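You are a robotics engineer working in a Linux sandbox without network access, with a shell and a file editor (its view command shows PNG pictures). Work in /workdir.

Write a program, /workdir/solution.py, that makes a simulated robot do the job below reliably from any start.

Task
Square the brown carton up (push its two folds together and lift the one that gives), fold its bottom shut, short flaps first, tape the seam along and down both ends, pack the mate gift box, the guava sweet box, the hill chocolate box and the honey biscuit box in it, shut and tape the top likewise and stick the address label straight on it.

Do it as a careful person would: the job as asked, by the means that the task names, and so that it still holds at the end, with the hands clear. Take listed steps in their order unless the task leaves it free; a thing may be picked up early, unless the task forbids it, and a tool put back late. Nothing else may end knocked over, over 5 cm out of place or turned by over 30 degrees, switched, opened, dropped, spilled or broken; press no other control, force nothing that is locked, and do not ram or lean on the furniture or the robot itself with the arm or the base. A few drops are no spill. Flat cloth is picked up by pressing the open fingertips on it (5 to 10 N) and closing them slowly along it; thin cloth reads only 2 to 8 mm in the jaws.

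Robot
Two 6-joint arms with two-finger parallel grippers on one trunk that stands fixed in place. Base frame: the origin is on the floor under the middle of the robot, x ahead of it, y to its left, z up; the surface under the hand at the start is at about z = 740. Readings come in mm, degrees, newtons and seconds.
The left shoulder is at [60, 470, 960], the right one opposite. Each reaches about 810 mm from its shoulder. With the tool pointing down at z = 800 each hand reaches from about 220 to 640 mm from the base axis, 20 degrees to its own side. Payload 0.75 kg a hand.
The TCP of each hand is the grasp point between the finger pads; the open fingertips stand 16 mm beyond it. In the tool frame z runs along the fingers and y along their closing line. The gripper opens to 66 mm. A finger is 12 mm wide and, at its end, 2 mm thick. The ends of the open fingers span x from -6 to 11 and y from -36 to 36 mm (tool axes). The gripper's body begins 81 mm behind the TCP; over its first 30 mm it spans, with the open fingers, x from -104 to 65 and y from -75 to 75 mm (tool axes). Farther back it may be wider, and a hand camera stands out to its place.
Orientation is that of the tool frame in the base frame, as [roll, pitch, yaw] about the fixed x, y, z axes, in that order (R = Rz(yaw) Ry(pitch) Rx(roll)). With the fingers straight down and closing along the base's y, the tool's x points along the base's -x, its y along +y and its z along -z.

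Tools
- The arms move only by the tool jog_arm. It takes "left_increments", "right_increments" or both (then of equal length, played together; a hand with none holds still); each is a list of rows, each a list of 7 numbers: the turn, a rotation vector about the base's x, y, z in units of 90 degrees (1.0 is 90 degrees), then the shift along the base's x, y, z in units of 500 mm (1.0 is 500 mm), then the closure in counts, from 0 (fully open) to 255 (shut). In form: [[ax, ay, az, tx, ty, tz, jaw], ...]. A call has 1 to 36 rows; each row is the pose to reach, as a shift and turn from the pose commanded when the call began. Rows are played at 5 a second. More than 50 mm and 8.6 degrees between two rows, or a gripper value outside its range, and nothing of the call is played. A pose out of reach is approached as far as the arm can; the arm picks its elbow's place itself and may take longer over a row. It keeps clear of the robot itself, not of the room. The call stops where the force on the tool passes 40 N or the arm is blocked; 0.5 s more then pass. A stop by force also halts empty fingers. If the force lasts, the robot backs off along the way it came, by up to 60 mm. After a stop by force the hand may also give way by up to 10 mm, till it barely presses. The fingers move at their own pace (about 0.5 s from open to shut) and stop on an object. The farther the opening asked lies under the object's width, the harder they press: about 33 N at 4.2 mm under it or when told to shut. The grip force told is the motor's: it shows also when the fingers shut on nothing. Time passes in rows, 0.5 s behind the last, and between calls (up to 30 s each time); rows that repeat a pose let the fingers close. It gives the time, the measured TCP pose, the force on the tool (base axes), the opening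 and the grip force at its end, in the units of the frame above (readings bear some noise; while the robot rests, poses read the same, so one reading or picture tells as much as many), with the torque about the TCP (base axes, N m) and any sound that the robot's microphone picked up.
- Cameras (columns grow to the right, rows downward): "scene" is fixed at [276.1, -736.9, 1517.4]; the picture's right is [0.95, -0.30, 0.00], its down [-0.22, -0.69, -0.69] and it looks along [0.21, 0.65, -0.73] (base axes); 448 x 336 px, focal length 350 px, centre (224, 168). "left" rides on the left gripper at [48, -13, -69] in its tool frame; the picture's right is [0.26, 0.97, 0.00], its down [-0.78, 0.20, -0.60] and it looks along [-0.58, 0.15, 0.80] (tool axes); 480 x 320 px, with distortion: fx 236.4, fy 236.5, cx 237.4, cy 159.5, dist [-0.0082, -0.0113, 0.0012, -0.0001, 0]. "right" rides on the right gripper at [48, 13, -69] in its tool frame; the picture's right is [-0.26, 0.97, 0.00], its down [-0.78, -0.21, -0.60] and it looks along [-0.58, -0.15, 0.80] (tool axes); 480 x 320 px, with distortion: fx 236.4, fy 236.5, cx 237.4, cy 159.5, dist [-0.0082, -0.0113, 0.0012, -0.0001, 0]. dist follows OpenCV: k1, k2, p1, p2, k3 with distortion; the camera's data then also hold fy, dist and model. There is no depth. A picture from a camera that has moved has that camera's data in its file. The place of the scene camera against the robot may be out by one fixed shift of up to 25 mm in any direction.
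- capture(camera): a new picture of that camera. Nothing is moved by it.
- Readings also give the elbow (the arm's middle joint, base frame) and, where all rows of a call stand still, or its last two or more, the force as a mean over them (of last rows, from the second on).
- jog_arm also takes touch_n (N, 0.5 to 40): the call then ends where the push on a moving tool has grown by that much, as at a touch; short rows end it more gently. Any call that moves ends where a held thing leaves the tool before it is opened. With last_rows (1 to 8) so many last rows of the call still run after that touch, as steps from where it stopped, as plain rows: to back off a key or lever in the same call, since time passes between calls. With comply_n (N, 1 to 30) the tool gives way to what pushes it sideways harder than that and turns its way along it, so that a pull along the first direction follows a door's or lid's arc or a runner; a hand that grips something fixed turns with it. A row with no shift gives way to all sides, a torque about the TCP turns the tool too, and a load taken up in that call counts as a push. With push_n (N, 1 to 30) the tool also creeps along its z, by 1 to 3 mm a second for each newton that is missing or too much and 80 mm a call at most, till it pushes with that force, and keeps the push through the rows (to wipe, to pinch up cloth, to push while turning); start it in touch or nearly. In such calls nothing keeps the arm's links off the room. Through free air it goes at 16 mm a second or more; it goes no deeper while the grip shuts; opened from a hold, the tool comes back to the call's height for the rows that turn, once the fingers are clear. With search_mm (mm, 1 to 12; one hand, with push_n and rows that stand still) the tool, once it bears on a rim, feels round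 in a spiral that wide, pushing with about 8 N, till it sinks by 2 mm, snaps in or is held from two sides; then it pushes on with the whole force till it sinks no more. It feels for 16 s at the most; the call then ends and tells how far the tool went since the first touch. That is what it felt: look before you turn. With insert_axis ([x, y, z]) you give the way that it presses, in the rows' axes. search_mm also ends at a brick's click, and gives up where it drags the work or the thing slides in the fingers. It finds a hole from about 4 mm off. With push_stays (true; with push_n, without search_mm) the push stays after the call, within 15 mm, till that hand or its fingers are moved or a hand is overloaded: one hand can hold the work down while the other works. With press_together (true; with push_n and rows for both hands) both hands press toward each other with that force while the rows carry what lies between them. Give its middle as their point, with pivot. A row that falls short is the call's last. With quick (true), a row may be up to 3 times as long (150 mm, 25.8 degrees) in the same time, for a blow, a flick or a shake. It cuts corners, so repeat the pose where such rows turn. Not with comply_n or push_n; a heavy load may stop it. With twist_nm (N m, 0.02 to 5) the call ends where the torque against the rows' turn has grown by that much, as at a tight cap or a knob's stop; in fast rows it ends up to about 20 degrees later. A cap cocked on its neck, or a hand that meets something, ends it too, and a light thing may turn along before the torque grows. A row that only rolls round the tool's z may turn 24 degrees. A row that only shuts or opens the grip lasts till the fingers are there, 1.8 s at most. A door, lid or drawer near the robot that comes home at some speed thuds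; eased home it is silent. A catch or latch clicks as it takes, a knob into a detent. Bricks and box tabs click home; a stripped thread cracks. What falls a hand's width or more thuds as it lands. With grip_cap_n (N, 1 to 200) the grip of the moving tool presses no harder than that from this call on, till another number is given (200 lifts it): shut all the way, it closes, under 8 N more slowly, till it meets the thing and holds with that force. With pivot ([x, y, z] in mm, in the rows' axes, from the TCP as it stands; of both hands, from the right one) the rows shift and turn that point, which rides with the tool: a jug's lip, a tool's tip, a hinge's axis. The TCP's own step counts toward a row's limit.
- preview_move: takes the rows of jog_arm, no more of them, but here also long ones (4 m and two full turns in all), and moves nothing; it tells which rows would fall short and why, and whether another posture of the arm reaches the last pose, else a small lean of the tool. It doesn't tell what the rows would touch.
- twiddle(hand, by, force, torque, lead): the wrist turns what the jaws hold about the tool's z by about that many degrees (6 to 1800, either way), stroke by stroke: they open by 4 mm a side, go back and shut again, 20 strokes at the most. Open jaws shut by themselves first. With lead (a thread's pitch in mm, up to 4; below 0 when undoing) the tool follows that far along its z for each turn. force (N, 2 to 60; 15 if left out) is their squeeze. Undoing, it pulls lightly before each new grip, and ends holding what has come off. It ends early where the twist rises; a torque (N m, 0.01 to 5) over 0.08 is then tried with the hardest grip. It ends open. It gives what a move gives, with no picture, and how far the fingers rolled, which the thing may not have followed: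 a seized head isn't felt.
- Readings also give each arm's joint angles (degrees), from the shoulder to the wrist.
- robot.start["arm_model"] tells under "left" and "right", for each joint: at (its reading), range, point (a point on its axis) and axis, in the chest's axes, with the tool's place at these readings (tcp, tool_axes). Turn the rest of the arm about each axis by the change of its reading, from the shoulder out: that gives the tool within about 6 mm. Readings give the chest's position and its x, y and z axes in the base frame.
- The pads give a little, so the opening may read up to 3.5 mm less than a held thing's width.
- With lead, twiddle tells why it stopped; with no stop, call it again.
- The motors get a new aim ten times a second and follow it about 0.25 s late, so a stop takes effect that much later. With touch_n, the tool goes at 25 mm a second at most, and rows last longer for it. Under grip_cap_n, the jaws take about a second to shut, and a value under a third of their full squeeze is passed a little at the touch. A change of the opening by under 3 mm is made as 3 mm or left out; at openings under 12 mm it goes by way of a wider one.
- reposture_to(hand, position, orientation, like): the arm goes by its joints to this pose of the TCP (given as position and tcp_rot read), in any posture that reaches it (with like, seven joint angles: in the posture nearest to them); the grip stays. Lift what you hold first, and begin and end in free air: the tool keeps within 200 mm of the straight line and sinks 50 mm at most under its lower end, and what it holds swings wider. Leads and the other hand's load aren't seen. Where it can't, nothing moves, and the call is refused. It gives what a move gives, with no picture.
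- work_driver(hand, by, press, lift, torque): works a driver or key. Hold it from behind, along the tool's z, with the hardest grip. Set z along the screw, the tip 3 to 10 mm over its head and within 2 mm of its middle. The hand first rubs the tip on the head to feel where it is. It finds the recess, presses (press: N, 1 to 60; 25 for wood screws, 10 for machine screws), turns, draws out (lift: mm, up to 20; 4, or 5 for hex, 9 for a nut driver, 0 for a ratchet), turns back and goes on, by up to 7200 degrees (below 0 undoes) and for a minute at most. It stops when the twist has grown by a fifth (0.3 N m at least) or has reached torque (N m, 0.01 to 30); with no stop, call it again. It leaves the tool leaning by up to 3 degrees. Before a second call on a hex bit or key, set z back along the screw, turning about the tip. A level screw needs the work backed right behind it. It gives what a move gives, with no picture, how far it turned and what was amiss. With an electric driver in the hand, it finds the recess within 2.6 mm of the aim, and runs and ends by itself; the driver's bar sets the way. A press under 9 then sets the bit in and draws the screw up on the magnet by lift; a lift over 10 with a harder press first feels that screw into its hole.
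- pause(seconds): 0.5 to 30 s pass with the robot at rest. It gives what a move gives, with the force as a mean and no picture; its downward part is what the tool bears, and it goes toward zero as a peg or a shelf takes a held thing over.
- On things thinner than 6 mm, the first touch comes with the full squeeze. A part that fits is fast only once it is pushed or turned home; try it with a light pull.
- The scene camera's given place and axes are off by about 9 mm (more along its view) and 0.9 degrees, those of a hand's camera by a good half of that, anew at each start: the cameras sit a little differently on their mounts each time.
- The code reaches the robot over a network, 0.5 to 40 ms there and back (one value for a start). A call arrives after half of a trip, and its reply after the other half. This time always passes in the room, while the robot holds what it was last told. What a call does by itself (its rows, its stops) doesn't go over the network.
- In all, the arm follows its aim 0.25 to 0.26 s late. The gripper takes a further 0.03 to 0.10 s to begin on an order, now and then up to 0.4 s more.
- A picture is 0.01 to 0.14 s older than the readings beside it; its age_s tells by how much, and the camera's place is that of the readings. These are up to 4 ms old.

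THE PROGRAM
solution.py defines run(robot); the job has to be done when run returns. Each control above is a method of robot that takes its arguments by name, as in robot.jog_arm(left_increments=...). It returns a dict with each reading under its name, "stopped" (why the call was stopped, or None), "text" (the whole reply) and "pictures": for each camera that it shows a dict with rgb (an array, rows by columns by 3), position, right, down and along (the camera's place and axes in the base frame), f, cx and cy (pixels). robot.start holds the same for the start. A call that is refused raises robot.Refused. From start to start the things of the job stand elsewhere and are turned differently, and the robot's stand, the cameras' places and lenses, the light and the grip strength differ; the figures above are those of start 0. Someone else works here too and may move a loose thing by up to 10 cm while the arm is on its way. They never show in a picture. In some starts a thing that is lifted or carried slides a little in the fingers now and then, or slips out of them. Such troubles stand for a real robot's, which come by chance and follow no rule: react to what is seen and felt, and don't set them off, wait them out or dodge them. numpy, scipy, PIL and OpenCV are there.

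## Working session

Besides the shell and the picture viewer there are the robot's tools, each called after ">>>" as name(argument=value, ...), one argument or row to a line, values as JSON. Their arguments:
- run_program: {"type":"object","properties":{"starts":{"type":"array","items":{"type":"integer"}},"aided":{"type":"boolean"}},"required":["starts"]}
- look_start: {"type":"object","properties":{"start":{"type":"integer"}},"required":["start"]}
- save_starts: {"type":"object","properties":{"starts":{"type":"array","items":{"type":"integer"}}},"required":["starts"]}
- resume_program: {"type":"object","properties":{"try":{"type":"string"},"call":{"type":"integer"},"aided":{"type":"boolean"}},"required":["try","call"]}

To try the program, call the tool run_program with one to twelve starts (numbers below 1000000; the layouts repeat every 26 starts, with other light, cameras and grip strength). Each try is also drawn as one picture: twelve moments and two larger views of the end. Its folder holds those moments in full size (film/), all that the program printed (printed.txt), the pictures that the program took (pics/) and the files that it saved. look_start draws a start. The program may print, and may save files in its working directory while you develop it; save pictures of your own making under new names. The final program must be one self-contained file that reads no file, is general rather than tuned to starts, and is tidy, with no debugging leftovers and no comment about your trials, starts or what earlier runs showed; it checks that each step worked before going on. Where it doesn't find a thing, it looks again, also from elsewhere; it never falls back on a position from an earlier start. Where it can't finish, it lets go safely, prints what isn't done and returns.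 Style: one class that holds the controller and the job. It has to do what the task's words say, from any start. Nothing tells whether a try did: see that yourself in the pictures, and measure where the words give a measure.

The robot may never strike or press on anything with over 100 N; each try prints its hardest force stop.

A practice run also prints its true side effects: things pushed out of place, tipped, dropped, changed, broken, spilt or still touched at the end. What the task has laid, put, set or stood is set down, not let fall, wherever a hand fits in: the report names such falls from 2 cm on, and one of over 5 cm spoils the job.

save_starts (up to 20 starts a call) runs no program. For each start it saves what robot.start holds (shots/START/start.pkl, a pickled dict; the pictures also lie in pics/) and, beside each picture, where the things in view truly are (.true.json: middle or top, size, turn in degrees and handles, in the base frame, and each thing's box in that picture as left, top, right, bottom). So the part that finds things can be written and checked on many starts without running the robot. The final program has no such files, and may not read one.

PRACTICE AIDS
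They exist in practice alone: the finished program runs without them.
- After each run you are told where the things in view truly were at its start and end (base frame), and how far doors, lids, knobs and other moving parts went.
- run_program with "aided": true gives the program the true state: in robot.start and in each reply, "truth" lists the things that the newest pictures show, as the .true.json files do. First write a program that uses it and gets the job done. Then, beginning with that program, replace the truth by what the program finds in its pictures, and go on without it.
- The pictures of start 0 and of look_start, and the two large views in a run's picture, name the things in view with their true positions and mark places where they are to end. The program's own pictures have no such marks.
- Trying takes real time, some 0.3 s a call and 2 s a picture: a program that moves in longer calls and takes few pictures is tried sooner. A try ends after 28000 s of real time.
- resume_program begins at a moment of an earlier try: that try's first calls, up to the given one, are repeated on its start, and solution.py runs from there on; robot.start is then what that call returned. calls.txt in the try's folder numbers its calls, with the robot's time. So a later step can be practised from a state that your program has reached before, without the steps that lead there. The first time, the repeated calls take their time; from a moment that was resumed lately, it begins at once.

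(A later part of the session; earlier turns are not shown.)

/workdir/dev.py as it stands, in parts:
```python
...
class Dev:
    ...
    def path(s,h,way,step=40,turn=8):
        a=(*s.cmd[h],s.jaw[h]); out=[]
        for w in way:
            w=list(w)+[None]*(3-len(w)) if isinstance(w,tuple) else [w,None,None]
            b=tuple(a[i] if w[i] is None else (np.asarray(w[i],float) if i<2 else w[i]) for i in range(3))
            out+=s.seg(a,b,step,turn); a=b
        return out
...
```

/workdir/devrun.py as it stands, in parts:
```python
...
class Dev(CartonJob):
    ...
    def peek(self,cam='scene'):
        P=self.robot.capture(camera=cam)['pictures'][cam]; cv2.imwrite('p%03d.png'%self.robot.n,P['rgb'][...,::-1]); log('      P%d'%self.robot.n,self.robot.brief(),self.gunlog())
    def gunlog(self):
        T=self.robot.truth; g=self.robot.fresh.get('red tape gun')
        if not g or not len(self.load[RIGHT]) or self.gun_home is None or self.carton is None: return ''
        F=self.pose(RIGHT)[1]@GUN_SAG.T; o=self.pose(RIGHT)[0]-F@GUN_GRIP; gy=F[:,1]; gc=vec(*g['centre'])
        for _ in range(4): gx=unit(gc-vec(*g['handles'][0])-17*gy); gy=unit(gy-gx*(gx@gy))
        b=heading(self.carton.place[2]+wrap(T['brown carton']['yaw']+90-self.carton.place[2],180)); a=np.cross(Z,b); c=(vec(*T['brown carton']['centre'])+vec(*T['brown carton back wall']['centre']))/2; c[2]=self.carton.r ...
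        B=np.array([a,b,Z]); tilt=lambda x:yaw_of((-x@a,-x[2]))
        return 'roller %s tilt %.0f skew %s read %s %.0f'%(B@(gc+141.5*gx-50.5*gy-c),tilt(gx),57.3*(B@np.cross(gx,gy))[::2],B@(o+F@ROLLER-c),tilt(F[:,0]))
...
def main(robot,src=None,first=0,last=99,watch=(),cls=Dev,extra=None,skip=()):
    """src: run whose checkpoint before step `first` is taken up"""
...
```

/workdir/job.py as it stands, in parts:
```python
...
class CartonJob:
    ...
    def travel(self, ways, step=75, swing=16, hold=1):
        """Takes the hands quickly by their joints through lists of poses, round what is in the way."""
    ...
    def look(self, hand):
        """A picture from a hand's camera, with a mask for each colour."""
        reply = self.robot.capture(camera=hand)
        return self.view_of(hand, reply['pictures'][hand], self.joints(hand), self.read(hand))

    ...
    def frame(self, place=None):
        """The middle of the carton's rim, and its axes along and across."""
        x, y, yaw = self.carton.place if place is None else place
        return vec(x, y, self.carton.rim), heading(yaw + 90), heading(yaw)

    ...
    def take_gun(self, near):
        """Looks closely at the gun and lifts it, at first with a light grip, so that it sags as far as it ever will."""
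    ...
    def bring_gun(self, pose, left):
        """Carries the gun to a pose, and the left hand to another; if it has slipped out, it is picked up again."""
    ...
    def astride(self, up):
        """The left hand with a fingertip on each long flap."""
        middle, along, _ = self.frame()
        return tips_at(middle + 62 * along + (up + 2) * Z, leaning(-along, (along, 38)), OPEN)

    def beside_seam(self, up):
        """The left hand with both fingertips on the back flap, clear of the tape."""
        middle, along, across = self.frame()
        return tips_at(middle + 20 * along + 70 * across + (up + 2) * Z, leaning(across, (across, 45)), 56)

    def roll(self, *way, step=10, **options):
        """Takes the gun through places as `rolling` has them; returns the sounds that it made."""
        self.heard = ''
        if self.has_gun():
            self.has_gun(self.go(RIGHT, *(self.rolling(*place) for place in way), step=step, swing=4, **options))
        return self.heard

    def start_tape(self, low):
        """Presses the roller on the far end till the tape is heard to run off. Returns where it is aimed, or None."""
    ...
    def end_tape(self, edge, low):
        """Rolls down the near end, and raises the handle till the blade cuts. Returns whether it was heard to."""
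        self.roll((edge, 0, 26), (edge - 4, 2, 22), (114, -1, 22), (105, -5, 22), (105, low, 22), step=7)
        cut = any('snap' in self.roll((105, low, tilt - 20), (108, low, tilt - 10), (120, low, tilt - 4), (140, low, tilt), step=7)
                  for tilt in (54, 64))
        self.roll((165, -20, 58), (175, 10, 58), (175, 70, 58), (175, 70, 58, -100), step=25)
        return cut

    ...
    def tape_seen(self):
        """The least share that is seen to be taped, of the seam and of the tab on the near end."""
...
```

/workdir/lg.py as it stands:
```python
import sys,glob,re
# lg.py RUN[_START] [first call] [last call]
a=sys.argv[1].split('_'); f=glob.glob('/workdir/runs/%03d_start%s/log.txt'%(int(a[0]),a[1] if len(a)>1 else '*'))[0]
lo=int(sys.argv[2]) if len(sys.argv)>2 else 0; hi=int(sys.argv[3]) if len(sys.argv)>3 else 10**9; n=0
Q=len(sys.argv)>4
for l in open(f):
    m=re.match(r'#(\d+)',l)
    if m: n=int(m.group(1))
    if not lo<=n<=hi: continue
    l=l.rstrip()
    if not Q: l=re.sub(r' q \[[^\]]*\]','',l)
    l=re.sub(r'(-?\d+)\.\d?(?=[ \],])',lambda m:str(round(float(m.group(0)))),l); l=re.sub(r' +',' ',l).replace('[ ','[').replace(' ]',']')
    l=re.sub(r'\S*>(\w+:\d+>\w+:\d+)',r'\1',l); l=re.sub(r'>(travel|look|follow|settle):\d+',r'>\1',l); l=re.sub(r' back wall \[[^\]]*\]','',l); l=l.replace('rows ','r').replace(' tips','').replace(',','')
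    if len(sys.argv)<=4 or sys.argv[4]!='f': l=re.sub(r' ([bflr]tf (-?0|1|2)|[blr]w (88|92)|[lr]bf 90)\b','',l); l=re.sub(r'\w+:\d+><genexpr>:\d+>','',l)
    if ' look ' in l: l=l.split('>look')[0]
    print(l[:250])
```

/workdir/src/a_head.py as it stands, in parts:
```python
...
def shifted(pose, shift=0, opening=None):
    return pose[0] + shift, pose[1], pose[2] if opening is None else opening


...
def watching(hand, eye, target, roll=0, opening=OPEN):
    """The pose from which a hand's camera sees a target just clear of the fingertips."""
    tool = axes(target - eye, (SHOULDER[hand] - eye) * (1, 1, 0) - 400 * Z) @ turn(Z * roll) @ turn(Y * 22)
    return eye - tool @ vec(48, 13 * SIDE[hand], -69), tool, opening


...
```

```bash
cd /workdir; cat src/f_flaps.py src/h_pack.py src/i_label.py src/z_tail.py; cat ow.sh tp.sh sq.sh ed.py
```

```text
    # The flaps

    def note_carton(self, rim, values):
        """`values` are those of carton_shape: place, shear and the flaps' angles."""
        self.carton = SimpleNamespace(rim=rim, place=vec(*values[:3]), shear=values[3], flaps=vec(*values[4:]))
        size = 2 * HALF_WIDTH + 6, 2 * HALF_LENGTH + 6 + 2 * HALF_WIDTH * abs(sin(values[3])), rim - TABLE + FLAP * cos(min(values[4:]))
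        self.obstacles['carton'] = block((*values[:2], TABLE), values[2], size)

    def see_carton(self, views, flaps=None):
        """Finds the standing carton, with its flaps near the given angles, or as they were."""
        c = self.carton
        self.note_carton(c.rim, self.find_card(views, lambda *v: carton_shape(c.rim, *v), [(*c.place, c.shear, *(flaps or c.flaps))],
                                               (8, 8, 2, 0, 0, 0, 0, 0), (30, 30, 10, 8, 8, 8, 8, 8)))

    def frame(self, place=None):
        """The middle of the carton's rim, and its axes along and across."""
        x, y, yaw = self.carton.place if place is None else place
        return vec(x, y, self.carton.rim), heading(yaw + 90), heading(yaw)

    def spot_near(self, spot):
        """A place for the standing carton, drawn back from `spot` as far as the label's feeder demands."""
        def cost(place):
            points = np.array([turn(Z * place[2]) @ vec(a, b, 0) for a in np.linspace(-89, 89, 9) for b in np.linspace(-124, 124, 11)])
            gap = clearance(points + (*place[:2], TABLE + LABEL_HEIGHT), self.blocks('table', 'carton', *BOXES))
            return norm(place - spot) + 4 * max(0, 18 - gap)

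        return min((vec(*spot) - (x, y, 0) for x in (0, 7, 14, 21) for y in (0, 10, 20)), key=cost)

    def on_flap(self, hinge, out, angle, radius, tool, opening):
        """The outer fingertip on a flap that is folded in by an angle."""
        point = hinge + radius * (Z * cos(angle) - out * sin(angle)) + 2 * (out * cos(angle) + Z * sin(angle))
        return tips_at(point, tool, opening, np.sign(tool[:, 1] @ out))

    def on_short_flap(self, hand, angle, opening, place=None, shear=0, lean=17, radius=None):
        """The left hand works the near short flap and the right hand the far one."""
        middle, along, across = self.frame(place)
        end, across = -SIDE[hand], turn(Z * shear) @ across
        out = end * np.cross(Z, across)
        tool = leaning(end * across, (end * across, lean - min(angle, 84) / 12), (out, min(angle / 2, 45)))
        hinge = middle + end * HALF_LENGTH * along - 4 * Z - 12 * across
        return self.on_flap(hinge, out, angle, radius or 66 - min(angle, 100) / 10, tool, opening)

    def fold_short_flaps(self, spot):
        """Squares the carton by its short flaps and folds them in; the hands stay on them."""
        for _ in range(3):
            c = self.carton
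            pinch = {h: next(p for p in (self.on_short_flap(h, 0, 4, None, c.shear, lean) for lean in range(17, 42, 3))
                             if leeway(h, backed(p, 45)) > 3) for h in HANDS}
            self.travel({h: [backed(pinch[h], 48, OPEN)] for h in HANDS})
            self.move({h: [shifted(pinch[h], 0, OPEN)] for h in HANDS}, step=20)
            self.grip(HANDS, 0)
            if all(self.holds(h, 4, 2.2) for h in HANDS):
                break
            self.move({h: [shifted(pinch[h], 0, OPEN), backed(pinch[h], 48, OPEN)] for h in HANDS})
            self.see_carton(self.overview())
        else:
            raise RuntimeError('the short flaps are not to be gripped')
        self.move({h: [shifted(self.on_short_flap(h, 0, 4, c.place + (spot - c.place) * k, c.shear + (2 - c.shear) * k), 0, 0)
                       for k in (.25, .5, .75, 1)] for h in HANDS}, step=15, swing=4, hold=1)
        self.note_carton(c.rim, (*spot, 0, 0, 0, 0, 0))
        wipe = (8, 12), (16, 18), (24, 24), (34, 30), (46, 36), (60, 40), (75, 36), (90, 28), (100, 20)
        if not self.follow({h: [self.on_short_flap(h, *w) for w in wipe] for h in HANDS}):
            raise RuntimeError('the short flaps do not fold')

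    def wedged(self, distance, up, lean, opening):
        """The right hand over the seam, by its far fingertip."""
        middle, along, across = self.frame()
        tool = leaning(-across, (-across, 13), (-along, lean))
        return tips_at(middle + distance * along + up * Z, tool, opening, np.sign(tool[:, 1] @ -along))

    def on_long_flap(self, hand, *way):
        """The side of the shut fingers on a long flap's edge, through (angle, press).

        A push on the flap's face would slide the carton. The left hand works the back flap."""
        middle, along, across = self.frame()
        out, (distance, slant), poses = -SIDE[hand] * across, {LEFT: (95, 27), RIGHT: (-10, 0)}[hand], []
        for angle, press in way:
            tool = leaning(out, (out, np.interp(angle, (20, 90), (83, 55))), (along, slant))
            edge = middle + distance * along + (HALF_WIDTH + 1 - FLAP * sin(angle)) * out + FLAP * cos(angle) * Z
            poses.append((edge - press * Z - tool @ vec(12, 0, 1), tool, 0))
        return poses

    def trap_short_flaps(self):
        """Holds both short flaps down with the outsides of the right fingers until the back flap lies over them."""
        self.drop_lead(*HANDS)
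        wedge = (-62, -14, 38, 20), (-48, -16, 26, 24), (-34, -21, 16, 40), (-28, -27, 7, OPEN)
        self.move({LEFT: [self.on_short_flap(LEFT, 104, 0, radius=r) for r in (50, 46, 46, 46)],
                   RIGHT: [self.wedged(*a) for a in wedge]}, step=12)
        self.settle([RIGHT], tries=1)
        self.go(LEFT, shifted(self.on_short_flap(LEFT, 80, 0, radius=46), 40 * Z + 25 * self.frame()[1]),
                *self.on_long_flap(LEFT, (50, -75), (0, -22)), swing=8)
        self.go(LEFT, *self.on_long_flap(LEFT, (0, 22), (15, 22), (30, 20), (45, 17), (57, 15)), step=10)
        self.go(RIGHT, self.wedged(-20, -27, 3, 40), self.wedged(-10, 70, 0, 20), *self.on_long_flap(RIGHT, (45, -70), (0, -22)), swing=8)

    def fold_long_flaps(self):
        """Creases each long flap flat; they spring half way back, and keep the short ones down."""
        self.trap_short_flaps()
        down, up = ((70, 14), (82, 14), (92, 18), (92, 18)), ((72, 0), (52, -8), (45, -45))
        self.move({LEFT: self.on_long_flap(LEFT, *down, *up),
                   RIGHT: self.on_long_flap(RIGHT, (0, -10), (0, 5), (0, 22), (10, 22), (20, 22), (30, 20), (45, 17))}, step=12)
        self.go(RIGHT, *self.on_long_flap(RIGHT, (57, 15), *down, *up), step=12)
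        self.note_carton(self.carton.rim, (*self.carton.place, 0, 88, 88, 50, 50))
        self.see_carton(self.overview())
        if self.carton.flaps[2:].min() < 30:
            raise RuntimeError('the long flaps do not fold')

    # Turning the carton over and packing it

    def at_walls(self, *way, gap=0, squeeze=0):
        """Both hands' fingertips at the long walls, through (place, height, roll, lean)."""
        ways = {h: [] for h in HANDS}
        for hand, ((x, y, yaw), z, roll, lean) in itertools.product(HANDS, way):
            out, up = -SIDE[hand] * heading(yaw), turn(heading(yaw) * roll) @ Z
            point = vec(x, y, z) + (HALF_WIDTH + 3 + 6 * abs(sin(lean)) + gap) * out
            ways[hand].append(pressing(hand, tips_at(point, axes(-out * cos(lean) - up * sin(lean), up), OPEN), -squeeze * out))
        return ways

    def carry(self, *way):
        """Squeezes the carton between both hands, takes it along a way and lets go.

        The fingertips only hold while they stand square to the walls."""
        self.move(self.at_walls(way[0], gap=16), step=25)
        self.move(self.at_walls(way[0], squeeze=3), step=12)
        for stage in way:
            stop = self.move(self.at_walls(stage, squeeze=17), step=15, swing=7)
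            if stop or norm(self.tips(LEFT) - self.tips(RIGHT)) < 2 * HALF_WIDTH - 15:
                raise RuntimeError('the carton has slipped')
        self.move(self.at_walls(way[-1], gap=16), step=12)

    def turn_over(self):
        """Rolls the carton onto its end and on onto its taped bottom."""
        if self.make_room():
            self.see_carton(self.overview())

        def spot(place, ahead):
            return place + vec(*heading(place[2] - 90)[:2], 0) * ahead

        start, end = spot(self.carton.place, 20), vec(*TURN_SPOT)
        self.travel(self.at_walls((start, 935, 0, 14), gap=55))
        grip = [(start, 905, 0, 4)]
        if clearance(self.body(LEFT, self.at_walls(*grip, gap=16)[LEFT][0]), self.blocks('carton')) < 6:
            grip = [(start, 911, 0, 12), (spot(end, 20), 907, 0, 5)]
        self.carry(*grip, (grip[-1][0], 935, 0, 2), (spot(end, 45), 972, -30, 0), (spot(end, 15), 968, -60, 0),
                   (end, 930, -90, 0), (end, 882, -90, 0))
        place = self.spot_near(PACK_SPOT)
        start, end = spot(end, 54), spot(place, -14)
        landing = vec(end[0], *TURN_SPOT[1:])
        self.carry((start, 884, -90, 0), (start, 915, -100, 0), (start, 925, -135, 0), (landing, 890, -180, -4),
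                   (landing, 842, -180, -8), (landing, 822, -180, -20), (landing, 824, -180, -30), (end, 824, -180, -30))
        self.move(self.at_walls((end, 900, -180, -34), gap=70))
        self.note_carton(TABLE + WALL + 3, (*place, 0, 0, 0, 0, 0))
        self.see_carton(self.overview())

    def in_carton(self, name, end, height, tilt=0):
        """The left hand with a box whose underside is at a height over its stack's place."""
        middle, along, _ = self.frame()
        distance, lean, offset = STACKS[name]
        box = SimpleNamespace(foot=vec(*(middle + distance * along)[:2], height), yaw=yaw_of(along), size=self.boxes[name].size)
        position, tool, _ = self.box_grip(box, 1, lean, offset)
        return position, turn(along * tilt) @ tool, 0

    def pack_box(self, name):
        """Tries to set a box on its stack in the carton; returns whether it lies there."""
        ends = self.packing_ends(name, self.boxes[name])
        if not ends:
            if not self.park(name, False):
                raise RuntimeError(f'the {name} is out of reach')
            return False
        end = min(ends, key=lambda e: abs(wrap(yaw_of(heading(self.boxes[name].yaw) * e) - 175)))
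        if not self.take_box(LEFT, name, end, *STACKS[name][1:]):
            return False
        height = TABLE + 7 + sum(self.boxes[n].size[2] for n in self.packed if STACKS[n] == STACKS[name])
        over = self.carton.rim + FLAP + 20
        tilt = next((a for a in (0, 6, 12) if leeway(LEFT, self.in_carton(name, 1, over, a)) > 4), 18)
        if not self.carried(LEFT, name, self.travel({LEFT: [raised(self.goal[LEFT]), self.in_carton(name, 1, over, tilt)]}, step=55, swing=14)):
            return False
        self.go(LEFT, self.in_carton(name, 1, over - 70, tilt / 2), self.in_carton(name, 1, over - 110), step=22)
        self.settle([LEFT])
        self.go(LEFT, self.in_carton(name, 1, height - 3), step=14, hold=1)
        if self.lag(LEFT)[2] < -20:
            raise RuntimeError(f'the {name} does not go into the carton')
        self.put_box(LEFT)
        self.go(LEFT, *(shifted(self.in_carton(name, 1, z, a), 0, OPEN) for z, a in ((over - 110, 0), (over - 70, tilt / 2), (over, tilt))))
        return True

    def pack(self):
        for name in BOXES:
            if not any(self.pack_box(name) for _ in range(6)):
                raise RuntimeError(f'the {name} is not to be packed')
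            self.packed.append(name)
        self.see_carton(self.overview())

    # The label

    def at_label(self, middle, yaw, slant, opening, back=0):
        """The left jaws on the free end of a level label, which they come at from the side by `slant`."""
        way = heading(yaw - slant)
        point = middle - 45 * heading(yaw) + 18 * heading(yaw + 90) - back * way
        return tips_at(point, axes(way * cos(20) - Z * sin(20), np.cross(way, Z)), opening)

    def on_top(self, distance, up, opening):
        """The right fingertips on the label."""
        middle, along, across = self.frame()
        return tips_at(middle + distance * along + 40 * across + (up + 2) * Z, leaning(-Z, (-across, 29)), opening)

    def take_label(self):
        """Peels the label off its feeder; returns the slant at which it is held."""
        self.search(LEFT, 'label', self.seek_label, vec(600, 100, TABLE) if self.label is None else self.label)
        middle, yaw = vec(*self.label[:2], TABLE + LABEL_HEIGHT), self.label[2]
        slant = next((a for a in (55, 62, 70, 78) if leeway(LEFT, self.at_label(middle, yaw, a, 0), True) > 6), 55)
        self.repose(LEFT, self.at_label(middle + 60 * Z, yaw, slant, 32, 70), True)
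        self.go(LEFT, self.at_label(middle, yaw, slant, 32, 45))
        self.settle([LEFT], 1.5)
        self.go(LEFT, self.at_label(middle, yaw, slant, 32), step=12)
        self.settle([LEFT], 1.5, 1)
        self.grip([LEFT], 0)
        self.go(LEFT, *(self.at_label(middle - back * heading(yaw) + up * Z, yaw, slant, 0)
                        for back, up in ((10, 20), (20, 50), (40, 90), (80, 160))), step=12)
        return slant

    def see_label(self, views, middle, yaw, droop):
        """How far the label's middle and yaw are from those given; None if it is not seen near them."""
        guess = vec(*(middle - LABEL[0] / 2 * heading(yaw)), yaw, droop)
        values, _, agree = self.fit(views, lambda v: [('white', label_shape(*v))], guess, (15, 15, 2, 10, 1 + droop / 5), (16, 10, 6, 4))
        shift = values[:3] + LABEL[0] / 2 * heading(values[3]) - middle
        return (shift * (1, 1, 0), values[3] - yaw) if agree > .35 else None

    def stick_label(self):
        """Lays the label on the back flap, its hanging end first, and smooths it down by spreading the right fingers."""
        def over(distance, up, opening=0, back=0):
            return self.at_label(spot + distance * along + up * Z, yaw, slant, opening, back)

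        middle, along, across = self.frame()
        spot, yaw = middle + 42 * across + 2 * Z, yaw_of(-along)
        for _ in range(3):
            slant = self.take_label()
            self.move({LEFT: [over(-12, 150), over(-12, 95)],
                       RIGHT: [self.resting(RIGHT), watching(RIGHT, middle - 110 * across + 330 * Z, spot + 60 * Z)]})
            self.settle([LEFT], 1.5)
            if miss := self.see_label([self.look(RIGHT)], spot - 12 * along + 95 * Z, yaw, 58):
                break
            self.go(LEFT, over(-12, 150, OPEN, 60))
        else:
            raise RuntimeError('the label does not come off its feeder')
        spot, yaw = spot - miss[0] * (norm(miss[0]) > 7), yaw - miss[1] * (abs(miss[1]) > 3)
        self.go(LEFT, over(-10, 45), over(0, 12), step=9)
        self.travel({RIGHT: [self.on_top(-24, 70, 4)]})
        self.go(RIGHT, self.on_top(-24, 20, 4), self.on_top(-24, -5, 4), step=14)
        self.go(RIGHT, self.on_top(-24, -5, 60), hold=2)
        self.go(LEFT, over(0, 12, 14), over(0, 12, 14, 40), step=8)
        self.go(LEFT, over(0, 70, 14, 110))
        self.go(RIGHT, self.on_top(-24, 15, 60), self.on_top(0, 15, 4), self.on_top(22, 15, 4), self.on_top(22, -5, 4), step=14, hold=1)
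        self.go(RIGHT, self.on_top(22, -5, 60), hold=2)
        self.go(RIGHT, self.on_top(22, 80, 60))
        self.repose(LEFT, self.resting(LEFT), False)
        views = self.overview()
        self.see_carton(views)
        middle, along, across = self.frame()
        miss = self.see_label(views, middle + 42 * across + 2 * Z, yaw_of(-along), 0)
        if not miss or abs(miss[1]) > 8:
            raise RuntimeError('the label does not lie straight on the carton')

    # The whole job

    def steps(self):
        def shut(side, spot, tab):
            return [(f'fold the short {side} flaps', lambda: self.fold_short_flaps(self.spot_near(spot))),
                    (f'fold the long {side} flaps', self.fold_long_flaps), (f'tape the {side}', lambda: self.tape(tab))]

        return [('find the things', self.survey), ('make room', self.make_room), ('square the carton up', self.square_up),
                ('stand it up', self.stand_up), *shut('bottom', BOTTOM_SPOT, 60), ('turn it over', self.turn_over),
                ('pack the boxes', self.pack), *shut('top', TOP_SPOT, 47), ('stick the label on', self.stick_label)]

    def let_go(self):
        """Sets down what the hands hold, and draws them back."""
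        if self.gun_home is not None and self.has_gun():
            self.put_gun()
        for hand in HANDS:
            if len(self.load[hand]):
                position, tool, _ = self.pose(hand)
                self.go(hand, shifted(self.goal[hand], (TABLE - (self.load[hand] @ tool.T + position)[:, 2].min()) * Z), step=10, touch_n=12)
        self.grip(HANDS, OPEN)
        self.move({h: [shifted(backed(self.pose(h), 50), 60 * Z, OPEN)] for h in HANDS})

    def run(self):
        steps = self.steps()
        for k, (_, step) in enumerate(steps):
            try:
                step()
            except (RuntimeError, self.robot.Refused) as trouble:
                print(f'Stopped: {trouble}. Not done: ' + ', '.join(name for name, _ in steps[k:]) + '.')
                with contextlib.suppress(RuntimeError, self.robot.Refused):
                    self.let_go()
                return
        print('The carton is packed, taped and labelled.')


def run(robot):
    CartonJob(robot).run()
# ow.sh RUN_START pattern : one line per call with the left wall's angle
python3 lg.py $1 ${3:-0} ${4:-999} | grep -A1 "$2" | grep -v '^--' | sed 's/square_up:[0-9]*>//; s/>swing_wall:[0-9]*//; s/^ T front \(\[[^]]*\]\).* \(lw\|rw\) \(-\?[0-9]*\).*/  \1 W\3/; s/^ T .*//; s/stopped in row \([0-9]*\) (\([a-z]*\) hand): the force on the tool passed its limit at \([0-9]*\) N.*/STOP r\1 \2 \3/' | awk '/^  /{printf "%s", $0; next} {printf "\n%s", $0}' | grep -v '^$' | cut -c1-${5:-160}; echo
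# tp.sh RUN_START first last : tape log, one line per call
python3 - $1 $2 $3 <<'P'
import sys,re
a=sys.argv[1].split('_'); L=open('runs/%03d_start%s/log.txt'%(int(a[0]),a[1])).read().split('\n'); on=False
r=lambda s:re.sub(r'-?\d+\.\d*',lambda m:str(round(float(m.group(0)))),re.sub(' +',' ',s)).replace('[ ','[').replace(' ]',']')
for l in L:
    if m:=re.match(r'#(\d+) t\d+ (\S+)',l):
        on=int(sys.argv[2])<=int(m.group(1))<=int(sys.argv[3]) and '>roll:' in l
        if on: print('\n'+m.group(1),re.findall(r':(\d+)>roll:',l)[-1],'lag',r(re.search(r'lag (\[.*?\])',l).group(1)),*re.findall(r'heard: ([^\']*)',l),'STOP'*('stopped' in l),end=' ')
    elif on and 'roller' in l: print(r(l[l.index('roller')+7:]).replace('tilt ','t').replace('skew ','s'),end=' ')
    elif on and l.startswith('      M'): print(l.strip()[:-6],end='')
    elif 'taped' in l and int(sys.argv[2])<=int(l.split()[-1])<=int(sys.argv[3]): print('\n'+l,end='')
print()
P
python3 lg.py $1 $2 $3 | sed 's/ mate \[.*//; s/ \(guava\|hill\|honey\) \[.*//; s/ \(bbf\|lbf\|fbf\|rbf\|bw\|rw\) -\?[0-9]*//g; s/stopped in row \([0-9]*\) (\([a-z]*\) hand): the force on the tool passed its limit at \([0-9]*\) N.*/STOP r\1 \2 \3/; s/square_up:[0-9]*>//; s/place_flat:[0-9]*>//' | grep -v 'seek_box\|look left\|look right\|overview' | awk '/^ T /{if($0==last)next; last=$0} {print}' | cut -c1-${4:-190}
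def sub(p,*pairs):
    p='/workdir/src/'+p; s=open(p).read()
    for a,b in pairs:
        assert s.count(a)==1,(p,a,s.count(a)); s=s.replace(a,b)
    open(p,'w').write(s)
```

```bash
cd /workdir; sh tp.sh 094_start25 147 230 | cut -c1-170; grep -n "taped\|look left" runs/094_start25/log.txt | tail -8 | cut -c1-120
```

```text
142:#94 look left square_up:1108>pinch_folds:1048>look:532 front [374.0, -147.0, 742.0] -88.0 0 back wall [379.0, -317.0
177:#112 look left square_up:1114>overview:956>look:532 back wall [386.0, -175.0, 907.0]   bbf -0 btf -0 bw 109 fbf 0 lb
208:#123 look left stand_up:1158>overview:956>look:532 front [414.0, -2.0, 876.0] 157.0 90 back wall [311.0, -142.0, 876
260:#146 look left fold_long_flaps:1262>overview:956>look:532 front [406.0, -5.0, 876.0] 156.0 90 back wall [331.0, -161
336:#175 look left ambda>:1586>tape:1419><genexpr>:1419>tape_seen:1410>look:532 front [404.0, -9.0, 876.0] 155.0 90 back
338:   taped 0.90 175
339:   taped 0.00 175
452:#218 look left <lambda>:1586>tape:1421>overview:956>look:532 front [404.0, -19.0, 876.0] 154.0 90 back wall [321.0, Traceback (most recent call last):
  File "<stdin>", line 2, in <module>
FileNotFoundError: [Errno 2] No such file or directory: 'runs/094_startstart25/log.txt'
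```

```bash
cd /workdir; sh tp.sh 094_start1 248 300 | cut -c1-170; sh tp.sh 094_start9 121 170 | cut -c1-170; cat vw.py crop.py | head -40
```

```text
import sys,cv2,numpy as np,glob
# usage: vw.py run cols scale name1 name2 ...   (names ending with ~ are turned by 180)
def main(run,cols,scale,names,out='view/a.png'):
    import os
    if os.path.exists(out): os.remove(out)
    R=glob.glob('/workdir/runs/%03d_%s'%(int(run.split('_')[0]),'start'+run.split('_')[1] if '_' in run else '*'))[0]+'/'
    fs=[]
    for n in names:
        fl=n.endswith('~'); n=n.rstrip('~')
        fs+=[(f,fl) for f in sorted(glob.glob(R+n+'.png'))]
    ims=[]
    for f,fl in fs:
        i=cv2.imread(f)
        if fl: i=np.ascontiguousarray(i[::-1,::-1])
        i=cv2.resize(i,None,fx=scale,fy=scale,interpolation=cv2.INTER_CUBIC if scale>1 else cv2.INTER_AREA)
        cv2.putText(i,f.split('/')[-1][:-4],(3,14),cv2.FONT_HERSHEY_SIMPLEX,0.5,(0,255,255),1); ims.append(i)
    h=max(i.shape[0] for i in ims); w=max(i.shape[1] for i in ims)
    M=np.zeros(((len(ims)+cols-1)//cols*h,cols*w,3),np.uint8)
    for k,i in enumerate(ims):
        r,c=divmod(k,cols); M[r*h:r*h+i.shape[0],c*w:c*w+i.shape[1]]=i
    cv2.imwrite(out,M)
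if __name__=='__main__': main(sys.argv[1],int(sys.argv[2]),float(sys.argv[3]),sys.argv[4:])
import sys,cv2,numpy as np,glob
# crop.py RUN cols scale x0 y0 x1 y1 names..
run=sys.argv[1]; R=glob.glob('/workdir/runs/%03d_%s'%(int(run.split('_')[0]),'start'+run.split('_')[1] if '_' in run else '*'))[0]+'/'
cols=int(sys.argv[2]); sc=float(sys.argv[3]); x0,y0,x1,y1=map(int,sys.argv[4:8]); ims=[]
for n in sys.argv[8:]:
  for f in sorted(glob.glob(R+n+'.png')):
    i=cv2.resize(cv2.imread(f)[y0:y1,x0:x1],None,fx=sc,fy=sc,interpolation=cv2.INTER_CUBIC); cv2.putText(i,f.split('/')[-1][:-4],(3,14),cv2.FONT_HERSHEY_SIMPLEX,0.5,(0,255,255),1); ims.append(i)
while len(ims)%cols: ims.append(ims[0]*0)
cv2.imwrite('/workdir/view/a.png',np.vstack([np.hstack(ims[k:k+cols]) for k in range(0,len(ims),cols)]))Traceback (most recent call last):
  File "<stdin>", line 2, in <module>
FileNotFoundError: [Errno 2] No such file or directory: 'runs/094_startstart1/log.txt'
Traceback (most recent call last):
  File "<stdin>", line 2, in <module>
FileNotFoundError: [Errno 2] No such file or directory: 'runs/094_startstart9/log.txt'
```

```bash
cd /workdir; sh tp.sh 94_25 147 230 | cut -c1-170; python3 vw.py 94_25 2 1.2 v175x f175 far60; ls runs/094_start25/*.png | head -80 | xargs -n1 basename | tr '\n' ' '
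```

```text
158 1353 lag [3 -1 9]  [-153 -3 -24] t90 s[4 0] read [-158 -18 -18] 91 M 0.06 w 21.8
159 1355 lag [1 2 6]  [-155 -3 -57] t95 s[4 -1] read [-159 -19 -50] 95 M 0.14 w 21.8
160 1356 lag [-17 22 10]  [-136 -7 -70] t91 s[5 0] read [-122 -18 -58] 98 M -1.23 w 22.6
161 1357 lag [-16 22 9] rip  [-137 -3 -41] t91 s[6 -1] read [-121 -17 -29] 98 M -1.26 w 22.9
162 1365 lag [2 -3 -4] rip, rip, rip  [-86 16 12] t58 s[1 -2] read [-68 3 9] 65 M -0.24 w 22.9
165 1368 lag [0 0 -1] rip, rip, rip  [95 19 12] t27 s[-1 -1] read [104 4 -2] 33 M -0.56 w 22.9
166 1371 lag [0 0 -1]  [104 17 12] t25 s[0 -1] read [114 4 -2] 31 M -0.45 w 22.9
167 1371 lag [-1 0 0]  [111 17 12] t25 s[0 -1] read [120 4 -2] 31 M -0.48 w 22.9
168 1371 lag [3 -2 2]  [124 24 8] t26 s[-1 -1] read [132 9 -6] 32 M -0.06 w 22.9
169 1371 lag [2 0 8]  [146 16 -20] t34 s[1 0] read [139 5 -14] 32 M 0.30 w 21.8
170 1378 lag [24 -4 6]  [135 22 -56] t27 s[-2 -1] read [125 9 -46] 24 M 0.89 w 21.8
171 1379 lag [4 -1 11] snap  [153 21 -54] t57 s[1 -1] read [138 6 -45] 54 M 0.18 w 21.8
172 1381 lag [6 -4 8]  [196 -76 54] t62 s[1 -1] read [183 -88 61] 59 M 0.33 w 21.8
   taped 0.90 175
   taped 0.00 175
178 1353 lag [3 0 9]  [-146 9 -24] t93 s[3 0] read [-161 -4 -18] 90 M 0.02 w 21.8
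179 1355 lag [1 3 6]  [-148 9 -57] t97 s[3 -1] read [-162 -5 -51] 95 M 0.11 w 21.8
180 1356 lag [-17 21 10]  [-136 9 -72] t92 s[4 -1] read [-123 -4 -58] 98 M -1.13 w 22.6
181 1357 lag [-15 20 9] rip  [-137 8 -45] t91 s[4 0] read [-121 -4 -29] 98 M -1.29 w 22.9
182 1365 lag [1 -1 -6] rip, rip  [-87 26 11] t58 s[0 -2] read [-71 12 11] 65 M -0.59 w 22.9
185 1368 lag [0 0 -2] snap  [93 29 12] t27 s[-2 -2] read [102 14 0] 33 M -0.58 w 22.9
186 1371 lag [-1 0 -2]  [104 27 10] t26 s[0 -1] read [113 14 -1] 31 M -0.55 w 22.9
187 1371 lag [-1 1 -1]  [109 26 11] t25 s[-1 -1] read [119 14 -1] 31 M -0.51 w 22.9
188 1371 lag [6 -1 0]  [126 26 6] t26 s[-1 -1] read [134 14 -4] 31 M -0.28 w 22.6
189 1371 lag [4 0 7]  [147 21 -20] t33 s[0 0] read [141 12 -14] 33 M 0.33 w 21.8
190 1378 lag [24 -4 6]  [137 27 -58] t27 s[-2 0] read [128 17 -46] 24 M 0.87 w 21.8
191 1379 lag [3 -1 12]  [154 24 -57] t57 s[1 0] read [139 13 -45] 54 M 0.25 w 22.2
192 1379 lag [3 -1 10]  [154 25 -55] t67 s[1 -1] read [140 14 -44] 64 M 0.13 w 21.8
193 1381 lag [6 -4 7]  [197 -70 52] t62 s[0 -1] read [183 -82 62] 58 M 0.35 w 21.8
197 1353 lag [3 0 9]  [-144 19 -27] t92 s[2 -1] read [-159 5 -18] 90 M 0.05 w 21.8
198 1355 lag [0 2 7]  [-146 20 -59] t97 s[2 -1] read [-160 5 -52] 95 M -0.01 w 21.8
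199 1356 lag [-17 23 10]  [-137 21 -76] t91 s[4 -2] read [-122 3 -58] 97 M -1.28 w 22.9
200 1357 lag [-16 22 8]  [-137 23 -47] t91 s[3 -3] read [-122 4 -30] 97 M -1.42 w 22.9
201 1359 lag [2 1 8]  [-154 24 -39] t91 s[2 -2] read [-155 5 -25] 93 M 0.15 w 21.8
202 1355 lag [1 2 6]  [-155 24 -65] t94 s[2 -2] read [-158 5 -51] 95 M 0.09 w 21.8
203 1356 lag [-22 28 8]  [-138 24 -76] t90 s[4 -3] read [-122 3 -57] 97 M -1.52 w 22.9
204 1357 lag [-20 27 8]  [-138 21 -48] t90 s[4 -3] read [-119 2 -29] 97 M -1.51 w 23.3
205 1359 lag [2 1 9]  [-155 29 -42] t91 s[2 -4] read [-156 5 -27] 93 M 0.20 w 21.8
206 1355 lag [2 1 6]  [-155 29 -68] t94 s[2 -3] read [-158 5 -51] 95 M 0.16 w 21.8
207 1356 lag [-25 30 8]  [-138 30 -78] t89 s[5 -5] read [-119 5 -57] 96 M -1.74 w 23.3
208 1357 lag [-24 31 10]  [-137 26 -53] t89 s[4 -4] read [-118 4 -32] 96 M -1.79 w 23.3
209 1359 lag [1 2 9]  [-157 37 -45] t91 s[1 -5] read [-156 8 -27] 93 M 0.16 w 21.8
210 1360 lag [-2 0 11]  [-176 -18 3] t85 s[1 -6] read [-175 -49 19] 87 M 0.09 w 21.8
f002.png f003.png f005.png f006.png f008.png f009.png f011.png f012.png f014.png f015.png f017.png f027.png f037.png f044.png f051.png f062.png f072.png f073.png f079.png f080.png f082.png f091.png f092.png f094.png f095.png f112.png f113.png f123.png f124.png f146.png f147.png f149.png f175.png f218.png f219.png far60.png film.png p223.png 
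```

```bash
cd /workdir; sh tp.sh 94_1 248 275 | cut -c1-170; sh tp.sh 94_9 121 150 | cut -c1-170
```

```text
259 1353 lag [0 1 8]  [-156 -15 -14] t91 s[0 2] read [-160 -6 -18] 90 M -0.06 w 21.8
260 1355 lag [0 3 7]  [-158 -15 -48] t95 s[0 2] read [-159 -7 -52] 95 M 0.06 w 21.8
261 1356 lag [-17 23 9]  [-136 -22 -58] t92 s[2 3] read [-120 -10 -56] 97 M -1.19 w 22.8
262 1357 lag [-16 22 7]  [-135 -19 -30] t92 s[2 2] read [-118 -9 -27] 98 M -1.05 w 22.8
263 1359 lag [2 1 8]  [-151 -15 -28] t93 s[0 2] read [-155 -7 -26] 92 M 0.08 w 21.8
264 1355 lag [1 3 11]  [-155 -17 -59] t96 s[0 2] read [-156 -9 -56] 95 M -0.02 w 21.8
265 1356 lag [-21 27 8]  [-136 -20 -64] t91 s[2 2] read [-118 -10 -56] 97 M -1.50 w 23.1
266 1357 lag [-20 26 7]  [-136 -20 -38] t91 s[2 2] read [-118 -10 -28] 97 M -1.37 w 23.1
267 1359 lag [0 3 9]  [-159 -15 -32] t92 s[0 2] read [-159 -7 -26] 92 M 0.09 w 21.8
268 1355 lag [0 4 7]  [-161 -16 -57] t95 s[0 2] read [-160 -6 -52] 95 M 0.09 w 21.8
269 1356 lag [-24 29 7]  [-137 -21 -67] t90 s[2 2] read [-118 -10 -56] 96 M -1.66 w 23.1
270 1357 lag [-24 30 7]  [-136 -20 -40] t90 s[3 2] read [-117 -9 -29] 97 M -1.64 w 23.1
271 1359 lag [2 2 8]  [-161 -15 -33] t91 s[0 2] read [-158 -6 -26] 92 M 0.06 w 21.8
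272 1360 lag [-1 1 9]  [-180 -72 14] t86 s[1 2] read [-177 -63 21] 87 M -0.00 w 21.8

131 1353 lag [1 2 10]  [-158 -13 -17] t91 s[0 2] read [-160 -1 -20] 91 M 0.04 w 21.8
132 1355 lag [0 3 10]  [-159 -12 -53] t95 s[0 2] read [-160 -1 -54] 95 M 0.10 w 21.8
133 1356 lag [-14 20 12]  [-134 -17 -63] t92 s[1 3] read [-117 -3 -59] 98 M -1.04 w 23.2
134 1357 lag [-14 19 10] rip  [-136 -15 -34] t92 s[1 2] read [-116 -2 -30] 98 M -1.01 w 23.2
135 1365 lag [1 0 0] rip, rip  [-84 -10 12] t59 s[0 2] read [-64 6 4] 66 M -0.12 w 23.5
138 1368 lag [-1 1 2] rip, rip, rip  [99 -11 11] t28 s[0 1] read [107 -1 -5] 34 M -0.51 w 22.9
139 1371 lag [-1 1 2]  [107 -11 13] t25 s[0 1] read [117 0 -6] 32 M -0.40 w 22.9
140 1371 lag [0 0 3]  [116 -10 11] t25 s[0 0] read [125 0 -6] 31 M -0.44 w 22.9
141 1371 lag [2 0 3]  [125 -12 10] t25 s[0 1] read [134 0 -7] 32 M -0.24 w 22.9
142 1371 lag [2 1 8]  [149 -15 -16] t34 s[1 1] read [143 -3 -14] 32 M 0.32 w 22.0
143 1378 lag [16 -2 8] rip  [136 -18 -61] t29 s[1 2] read [122 1 -48] 24 M 0.78 w 22.9
144 1379 lag [2 0 12] snap  [161 -13 -53] t60 s[0 2] read [140 -2 -46] 54 M 0.19 w 23.2
145 1381 lag [4 -2 9]  [198 -112 57] t64 s[0 2] read [178 -101 61] 58 M 0.24 w 22.9
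   taped 0.50 148
   taped 0.80 148
```

View /workdir/view/a.png

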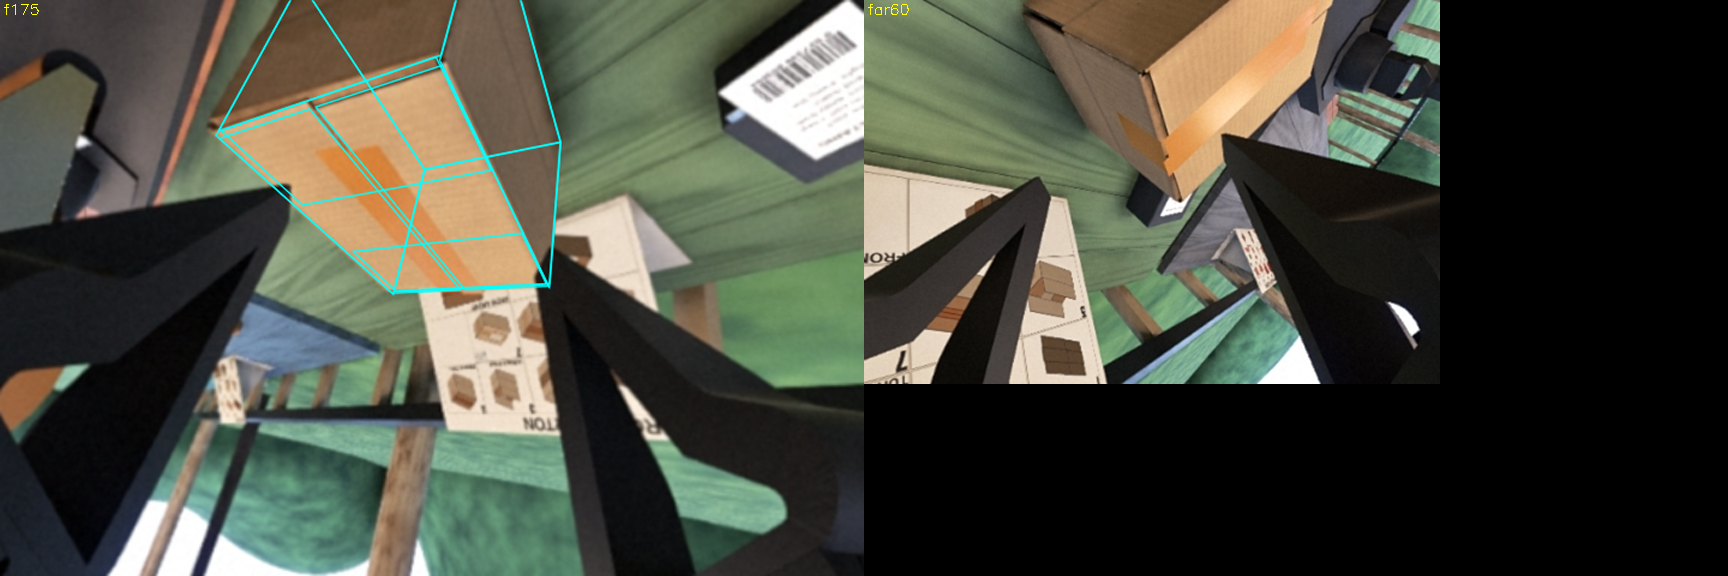

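```bash
cd /workdir; python3 lg.py 94_25 146 182 | grep -v 'seek_box' | sed 's/ \(bbf\|lbf\|fbf\|rbf\|bw\|rw\|btf\|ftf\|ltf\|rtf\) -\?[0-9]*//g; s/roller.*//; s/<lambda>:[0-9]*>//; s/.*genexpr>:[0-9]*>//' | cut -c1-175 | head -75
```

```text
#146 look left overview:956
#147 look right overview:956
 fit see_carton:1171>find_card:969 [372 -90 61 0 88 88 50 50] -> [372 -85 62 2 88 88 43 43] sd [0 1 0 0 8 8 1 1] agree 0.66
 fit see_carton:1171>find_card:969 [372 -90 67 0 88 88 50 50] -> [372 -86 62 2 88 88 43 43] sd [1 1 0 0 8 8 1 1] agree 0.65
== step 6 tape the bottom: call 147 sim 203 wall 704
#148 t207 take_gun:1286>travel r17 | r [452 -641 898] lag [2 -2 -2] F [1 -1 2] w 65.9
 T front [406 -5 876] 156 90
#149 look right take_gun:1287
 fit take_gun:1287>seek_gun:793 [498 -621 -6] -> [492 -625 -8] sd [1 0 0] agree 0.83
#150 t209 tape:1417>take_gun:1290 r4 | r [444 -636 799] lag [3 0 -1] F [1 -1 1] w 55.9
 T front [406 -5 876] 156 90
#151 t210 take_gun:1291>settle r1 | r [447 -634 798] lag [0 -2 1] F [-3 3 3] w 55.9
 T front [406 -5 876] 156 90
#152 t211 tape:1417>take_gun:1292 r3 | r [448 -634 756] lag [0 -1 0] F [-4 0 4] w 55.9
 T front [406 -5 876] 156 90
#153 t213 tape:1417>take_gun:1294 r1 | r [449 -635 756] lag [-1 -1 0] F [-4 2 3] w 21.8
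 T front [406 -5 876] 156 90
#154 t215 tape:1417>take_gun:1295 r9 | r [444 -633 916] lag [3 -3 10] F [0 0 -9] w 21.8
 T front [406 -5 876] 156 90
#155 t216 tape:1417>take_gun:1296 r1 | r [444 -631 916] lag [3 -5 10] F [1 0 -9] w 21.8
 T front [406 -5 876] 156 90
#156 t222 bring_gun:1317>travel r22 | r [519 -220 1138] lag [2 0 8] F [-9 -3 -9] w 22 | l [315 -57 1001] lag [2 1 3] F [-3 10 -2] w 65.9
 T front [406 -5 876] 156 90 
#157 t223 lay_tape:1390 r7 | l [315 -64 936] lag [2 7 -21] F [-1 -2 14] w 65.1
 T front [407 -5 876] 156 90 
#158 t224 start_tape:1353>roll:1348 r3 | r [545 -165 1095] lag [3 -1 9] F [-11 -5 -9] w 21.8
 T front [407 -5 876] 156 90 
 M 0.06 w 22 ff 33
#159 t226 start_tape:1355>roll:1348 r2 | r [558 -175 1060] lag [1 2 6] F [1 1 -1] w 21.8
 T front [407 -5 876] 156 90 
 M 0.14 w 22 ff 33
#160 t227 start_tape:1356>roll:1348 r7 | r [531 -163 1050] lag [-17 22 10] F [16 2 -1] w 22.6
 T front [407 -5 876] 156 90 
 M -1.23 w 23 ff 32
#161 t229 start_tape:1357>roll:1348 r4 | r [530 -163 1078] lag [-16 22 9] F [-4 -7 -9] w 23 ['heard: rip']
 T front [407 -5 876] 156 90 
 M -1.26 w 23 ff 33
#162 t234 roll_along:1365>roll:1348 r25 | r [391 -80 1120] lag [2 -3 -4] F [5 7 6] w 23 ['heard: rip rip rip']
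 T front [404 -8 876] 155 90 
 M -0.24 w 23 ff 33
#163 t238 lay_tape:1394>roll_along:1366 r18 | l [387 -14 962] lag [0 0 1] F [1 0 3] w 55.9
 T front [405 -6 876] 155 90 
#164 t240 lay_tape:1394>roll_along:1367 r4 | l [388 -22 940] lag [0 7 -25] F [3 -3 16] w 55.9
 T front [405 -6 876] 155 90 
#165 t244 roll_along:1368>roll:1348 r21 | r [158 39 1057] lag [0 0 -1] F [2 -9 0] w 23 ['heard: rip rip rip']
 T front [405 -6 876] 155 90 
 M -0.56 w 23 ff 33
#166 t246 roll_along:1371>roll:1348 r3 | r [146 46 1052] lag [0 0 -1] F [2 -9 -1] w 22.9
 T front [405 -6 876] 155 90 
 M -0.45 w 23 ff 33
#167 t246 roll_along:1371>roll:1348 r2 | r [140 49 1051] lag [-1 0 0] F [3 -9 -1] w 22.9
 T front [405 -6 876] 155 90 
 M -0.48 w 23 ff 33
#168 t247 roll_along:1371>roll:1348 r2 | r [130 54 1048] lag [3 -2 2] F [2 -8 -4] w 22.9
 T front [404 -9 876] 155 90 
 M -0.06 w 23 ff 33
#169 t248 roll_along:1371>roll:1348 r2 | r [125 55 1042] lag [2 0 8] F [3 -10 -5] w 21.8
 T front [404 -9 876] 155 90 
 M 0.30 w 22 ff 33
#170 t252 end_tape:1378>roll:1348 r16 | r [121 54 989] lag [24 -4 6] F [-7 3 -1] w 21.8
 T front [404 -9 876] 155 90 
 M 0.89 w 22 ff 33
#171 t256 lay_tape:1394>roll:1348 r15 | r [178 31 1053] lag [4 -1 11] F [0 4 -5] w 22 ['heard: snap']
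 T front [404 -9 876] 155 90 
 M 0.18 w 22 ff 32
#172 t258 end_tape:1381>roll:1348 r11 | r [108 -43 1165] lag [6 -4 8] F [-2 8 -1] w 21.8
 T front [404 -9 876] 155 90 
 M 0.33 w 22 ff 34
#173 t259 lay_tape:1395 r3 | l [385 -14 976] lag [2 0 4] F [-1 1 -4] w 55.9
 T front [404 -9 876] 155 90 
#174 t261 tape_seen:1409>travel r5 | l [280 85 1064] lag [0 1 2] F [5 -6 3] w 65.9
 T front [404 -9 876] 155 90 
#175 look left tape_seen:1410
 fit tape_seen:1411 [372 -85 62] -> [372 -99 65] sd [2 1 0] agree 0.91
 taped 0.90 175
```

```bash
cd /workdir; cat > solution.py <<'E'
import sys; sys.path.insert(0,'/workdir'); from devrun import *
class E(Dev):
    off=0
    def rolling(s,d,u,t,a=0): return super().rolling(d,u,t,a+s.off)
    def true_aside(s):
        s.peek('right'); return float(re.findall(r'-?\d+\.?\d*',s.gunlog())[1])
    def tape(s,tab):
        s.take_gun(vec(450,-520,TABLE)); s.gun_home=s.gun
        m,a,b=s.frame()
        s.bring_gun(s.rolling(-175,30,86,0),watching(LEFT,m+200*a+20*b+190*Z,m-110*a+50*Z)); s.look(LEFT); s.peek('left')
        s.travel({LEFT:[watching(LEFT,m+90*a+20*b+210*Z,m-130*a+50*Z)]}); s.look(LEFT); s.peek('left')
        s.travel({LEFT:[watching(LEFT,m+120*a+110*b+210*Z,m-110*a+50*Z)]}); s.look(LEFT); s.peek('left')
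        s.travel({LEFT:[s.astride(75)]}); s.peek('left')
        s.go(LEFT, s.astride(40), s.astride(-14), step=15); s.peek('left')
        s.roll((-160,-10,90),step=30)
        s.off=-s.true_aside(); say('off',s.off)
        aim=s.start_tape(15-tab); say('aim',aim)
        s.roll((aim, 0, 100, 6), (aim - 8, 12, 98, 5), (aim - 8, 21, 96, 4), (aim - 8, 8, 90, 2), (-62, 4, 66), step=8)
        s.go(LEFT, s.astride(15), s.astride(60))
        s.travel({LEFT:[watching(LEFT,m+220*a+20*b+150*Z,m-40*a+20*Z)]}); s.look(LEFT); s.peek('left')
        s.off-=s.true_aside(); say('off',s.off)
        s.travel({LEFT:[s.beside_seam(45)]})
        s.go(LEFT, s.beside_seam(-14), step=14)
        s.roll((-30, 2, 60, -3), (40, -2, 52, -3), (90, -5, 40, -3), (112, -5, 34, -3), step=14)
        s.off-=s.true_aside(); say('off',s.off)
        level = s.lag(RIGHT)[2]
        for edge in range(122, 175, 7):
            s.roll((edge, -5, 32, -3), step=7)
            if s.lag(RIGHT)[2] > level + 5: break
        say('cut',s.end_tape(edge,26-tab))
        s.go(LEFT, shifted(s.goal[LEFT], 65 * Z))
        say('seen',s.tape_seen())
def run(robot): main(robot,src=94,first=6,last=6,cls=E)
E
```

```text
(no output)
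```

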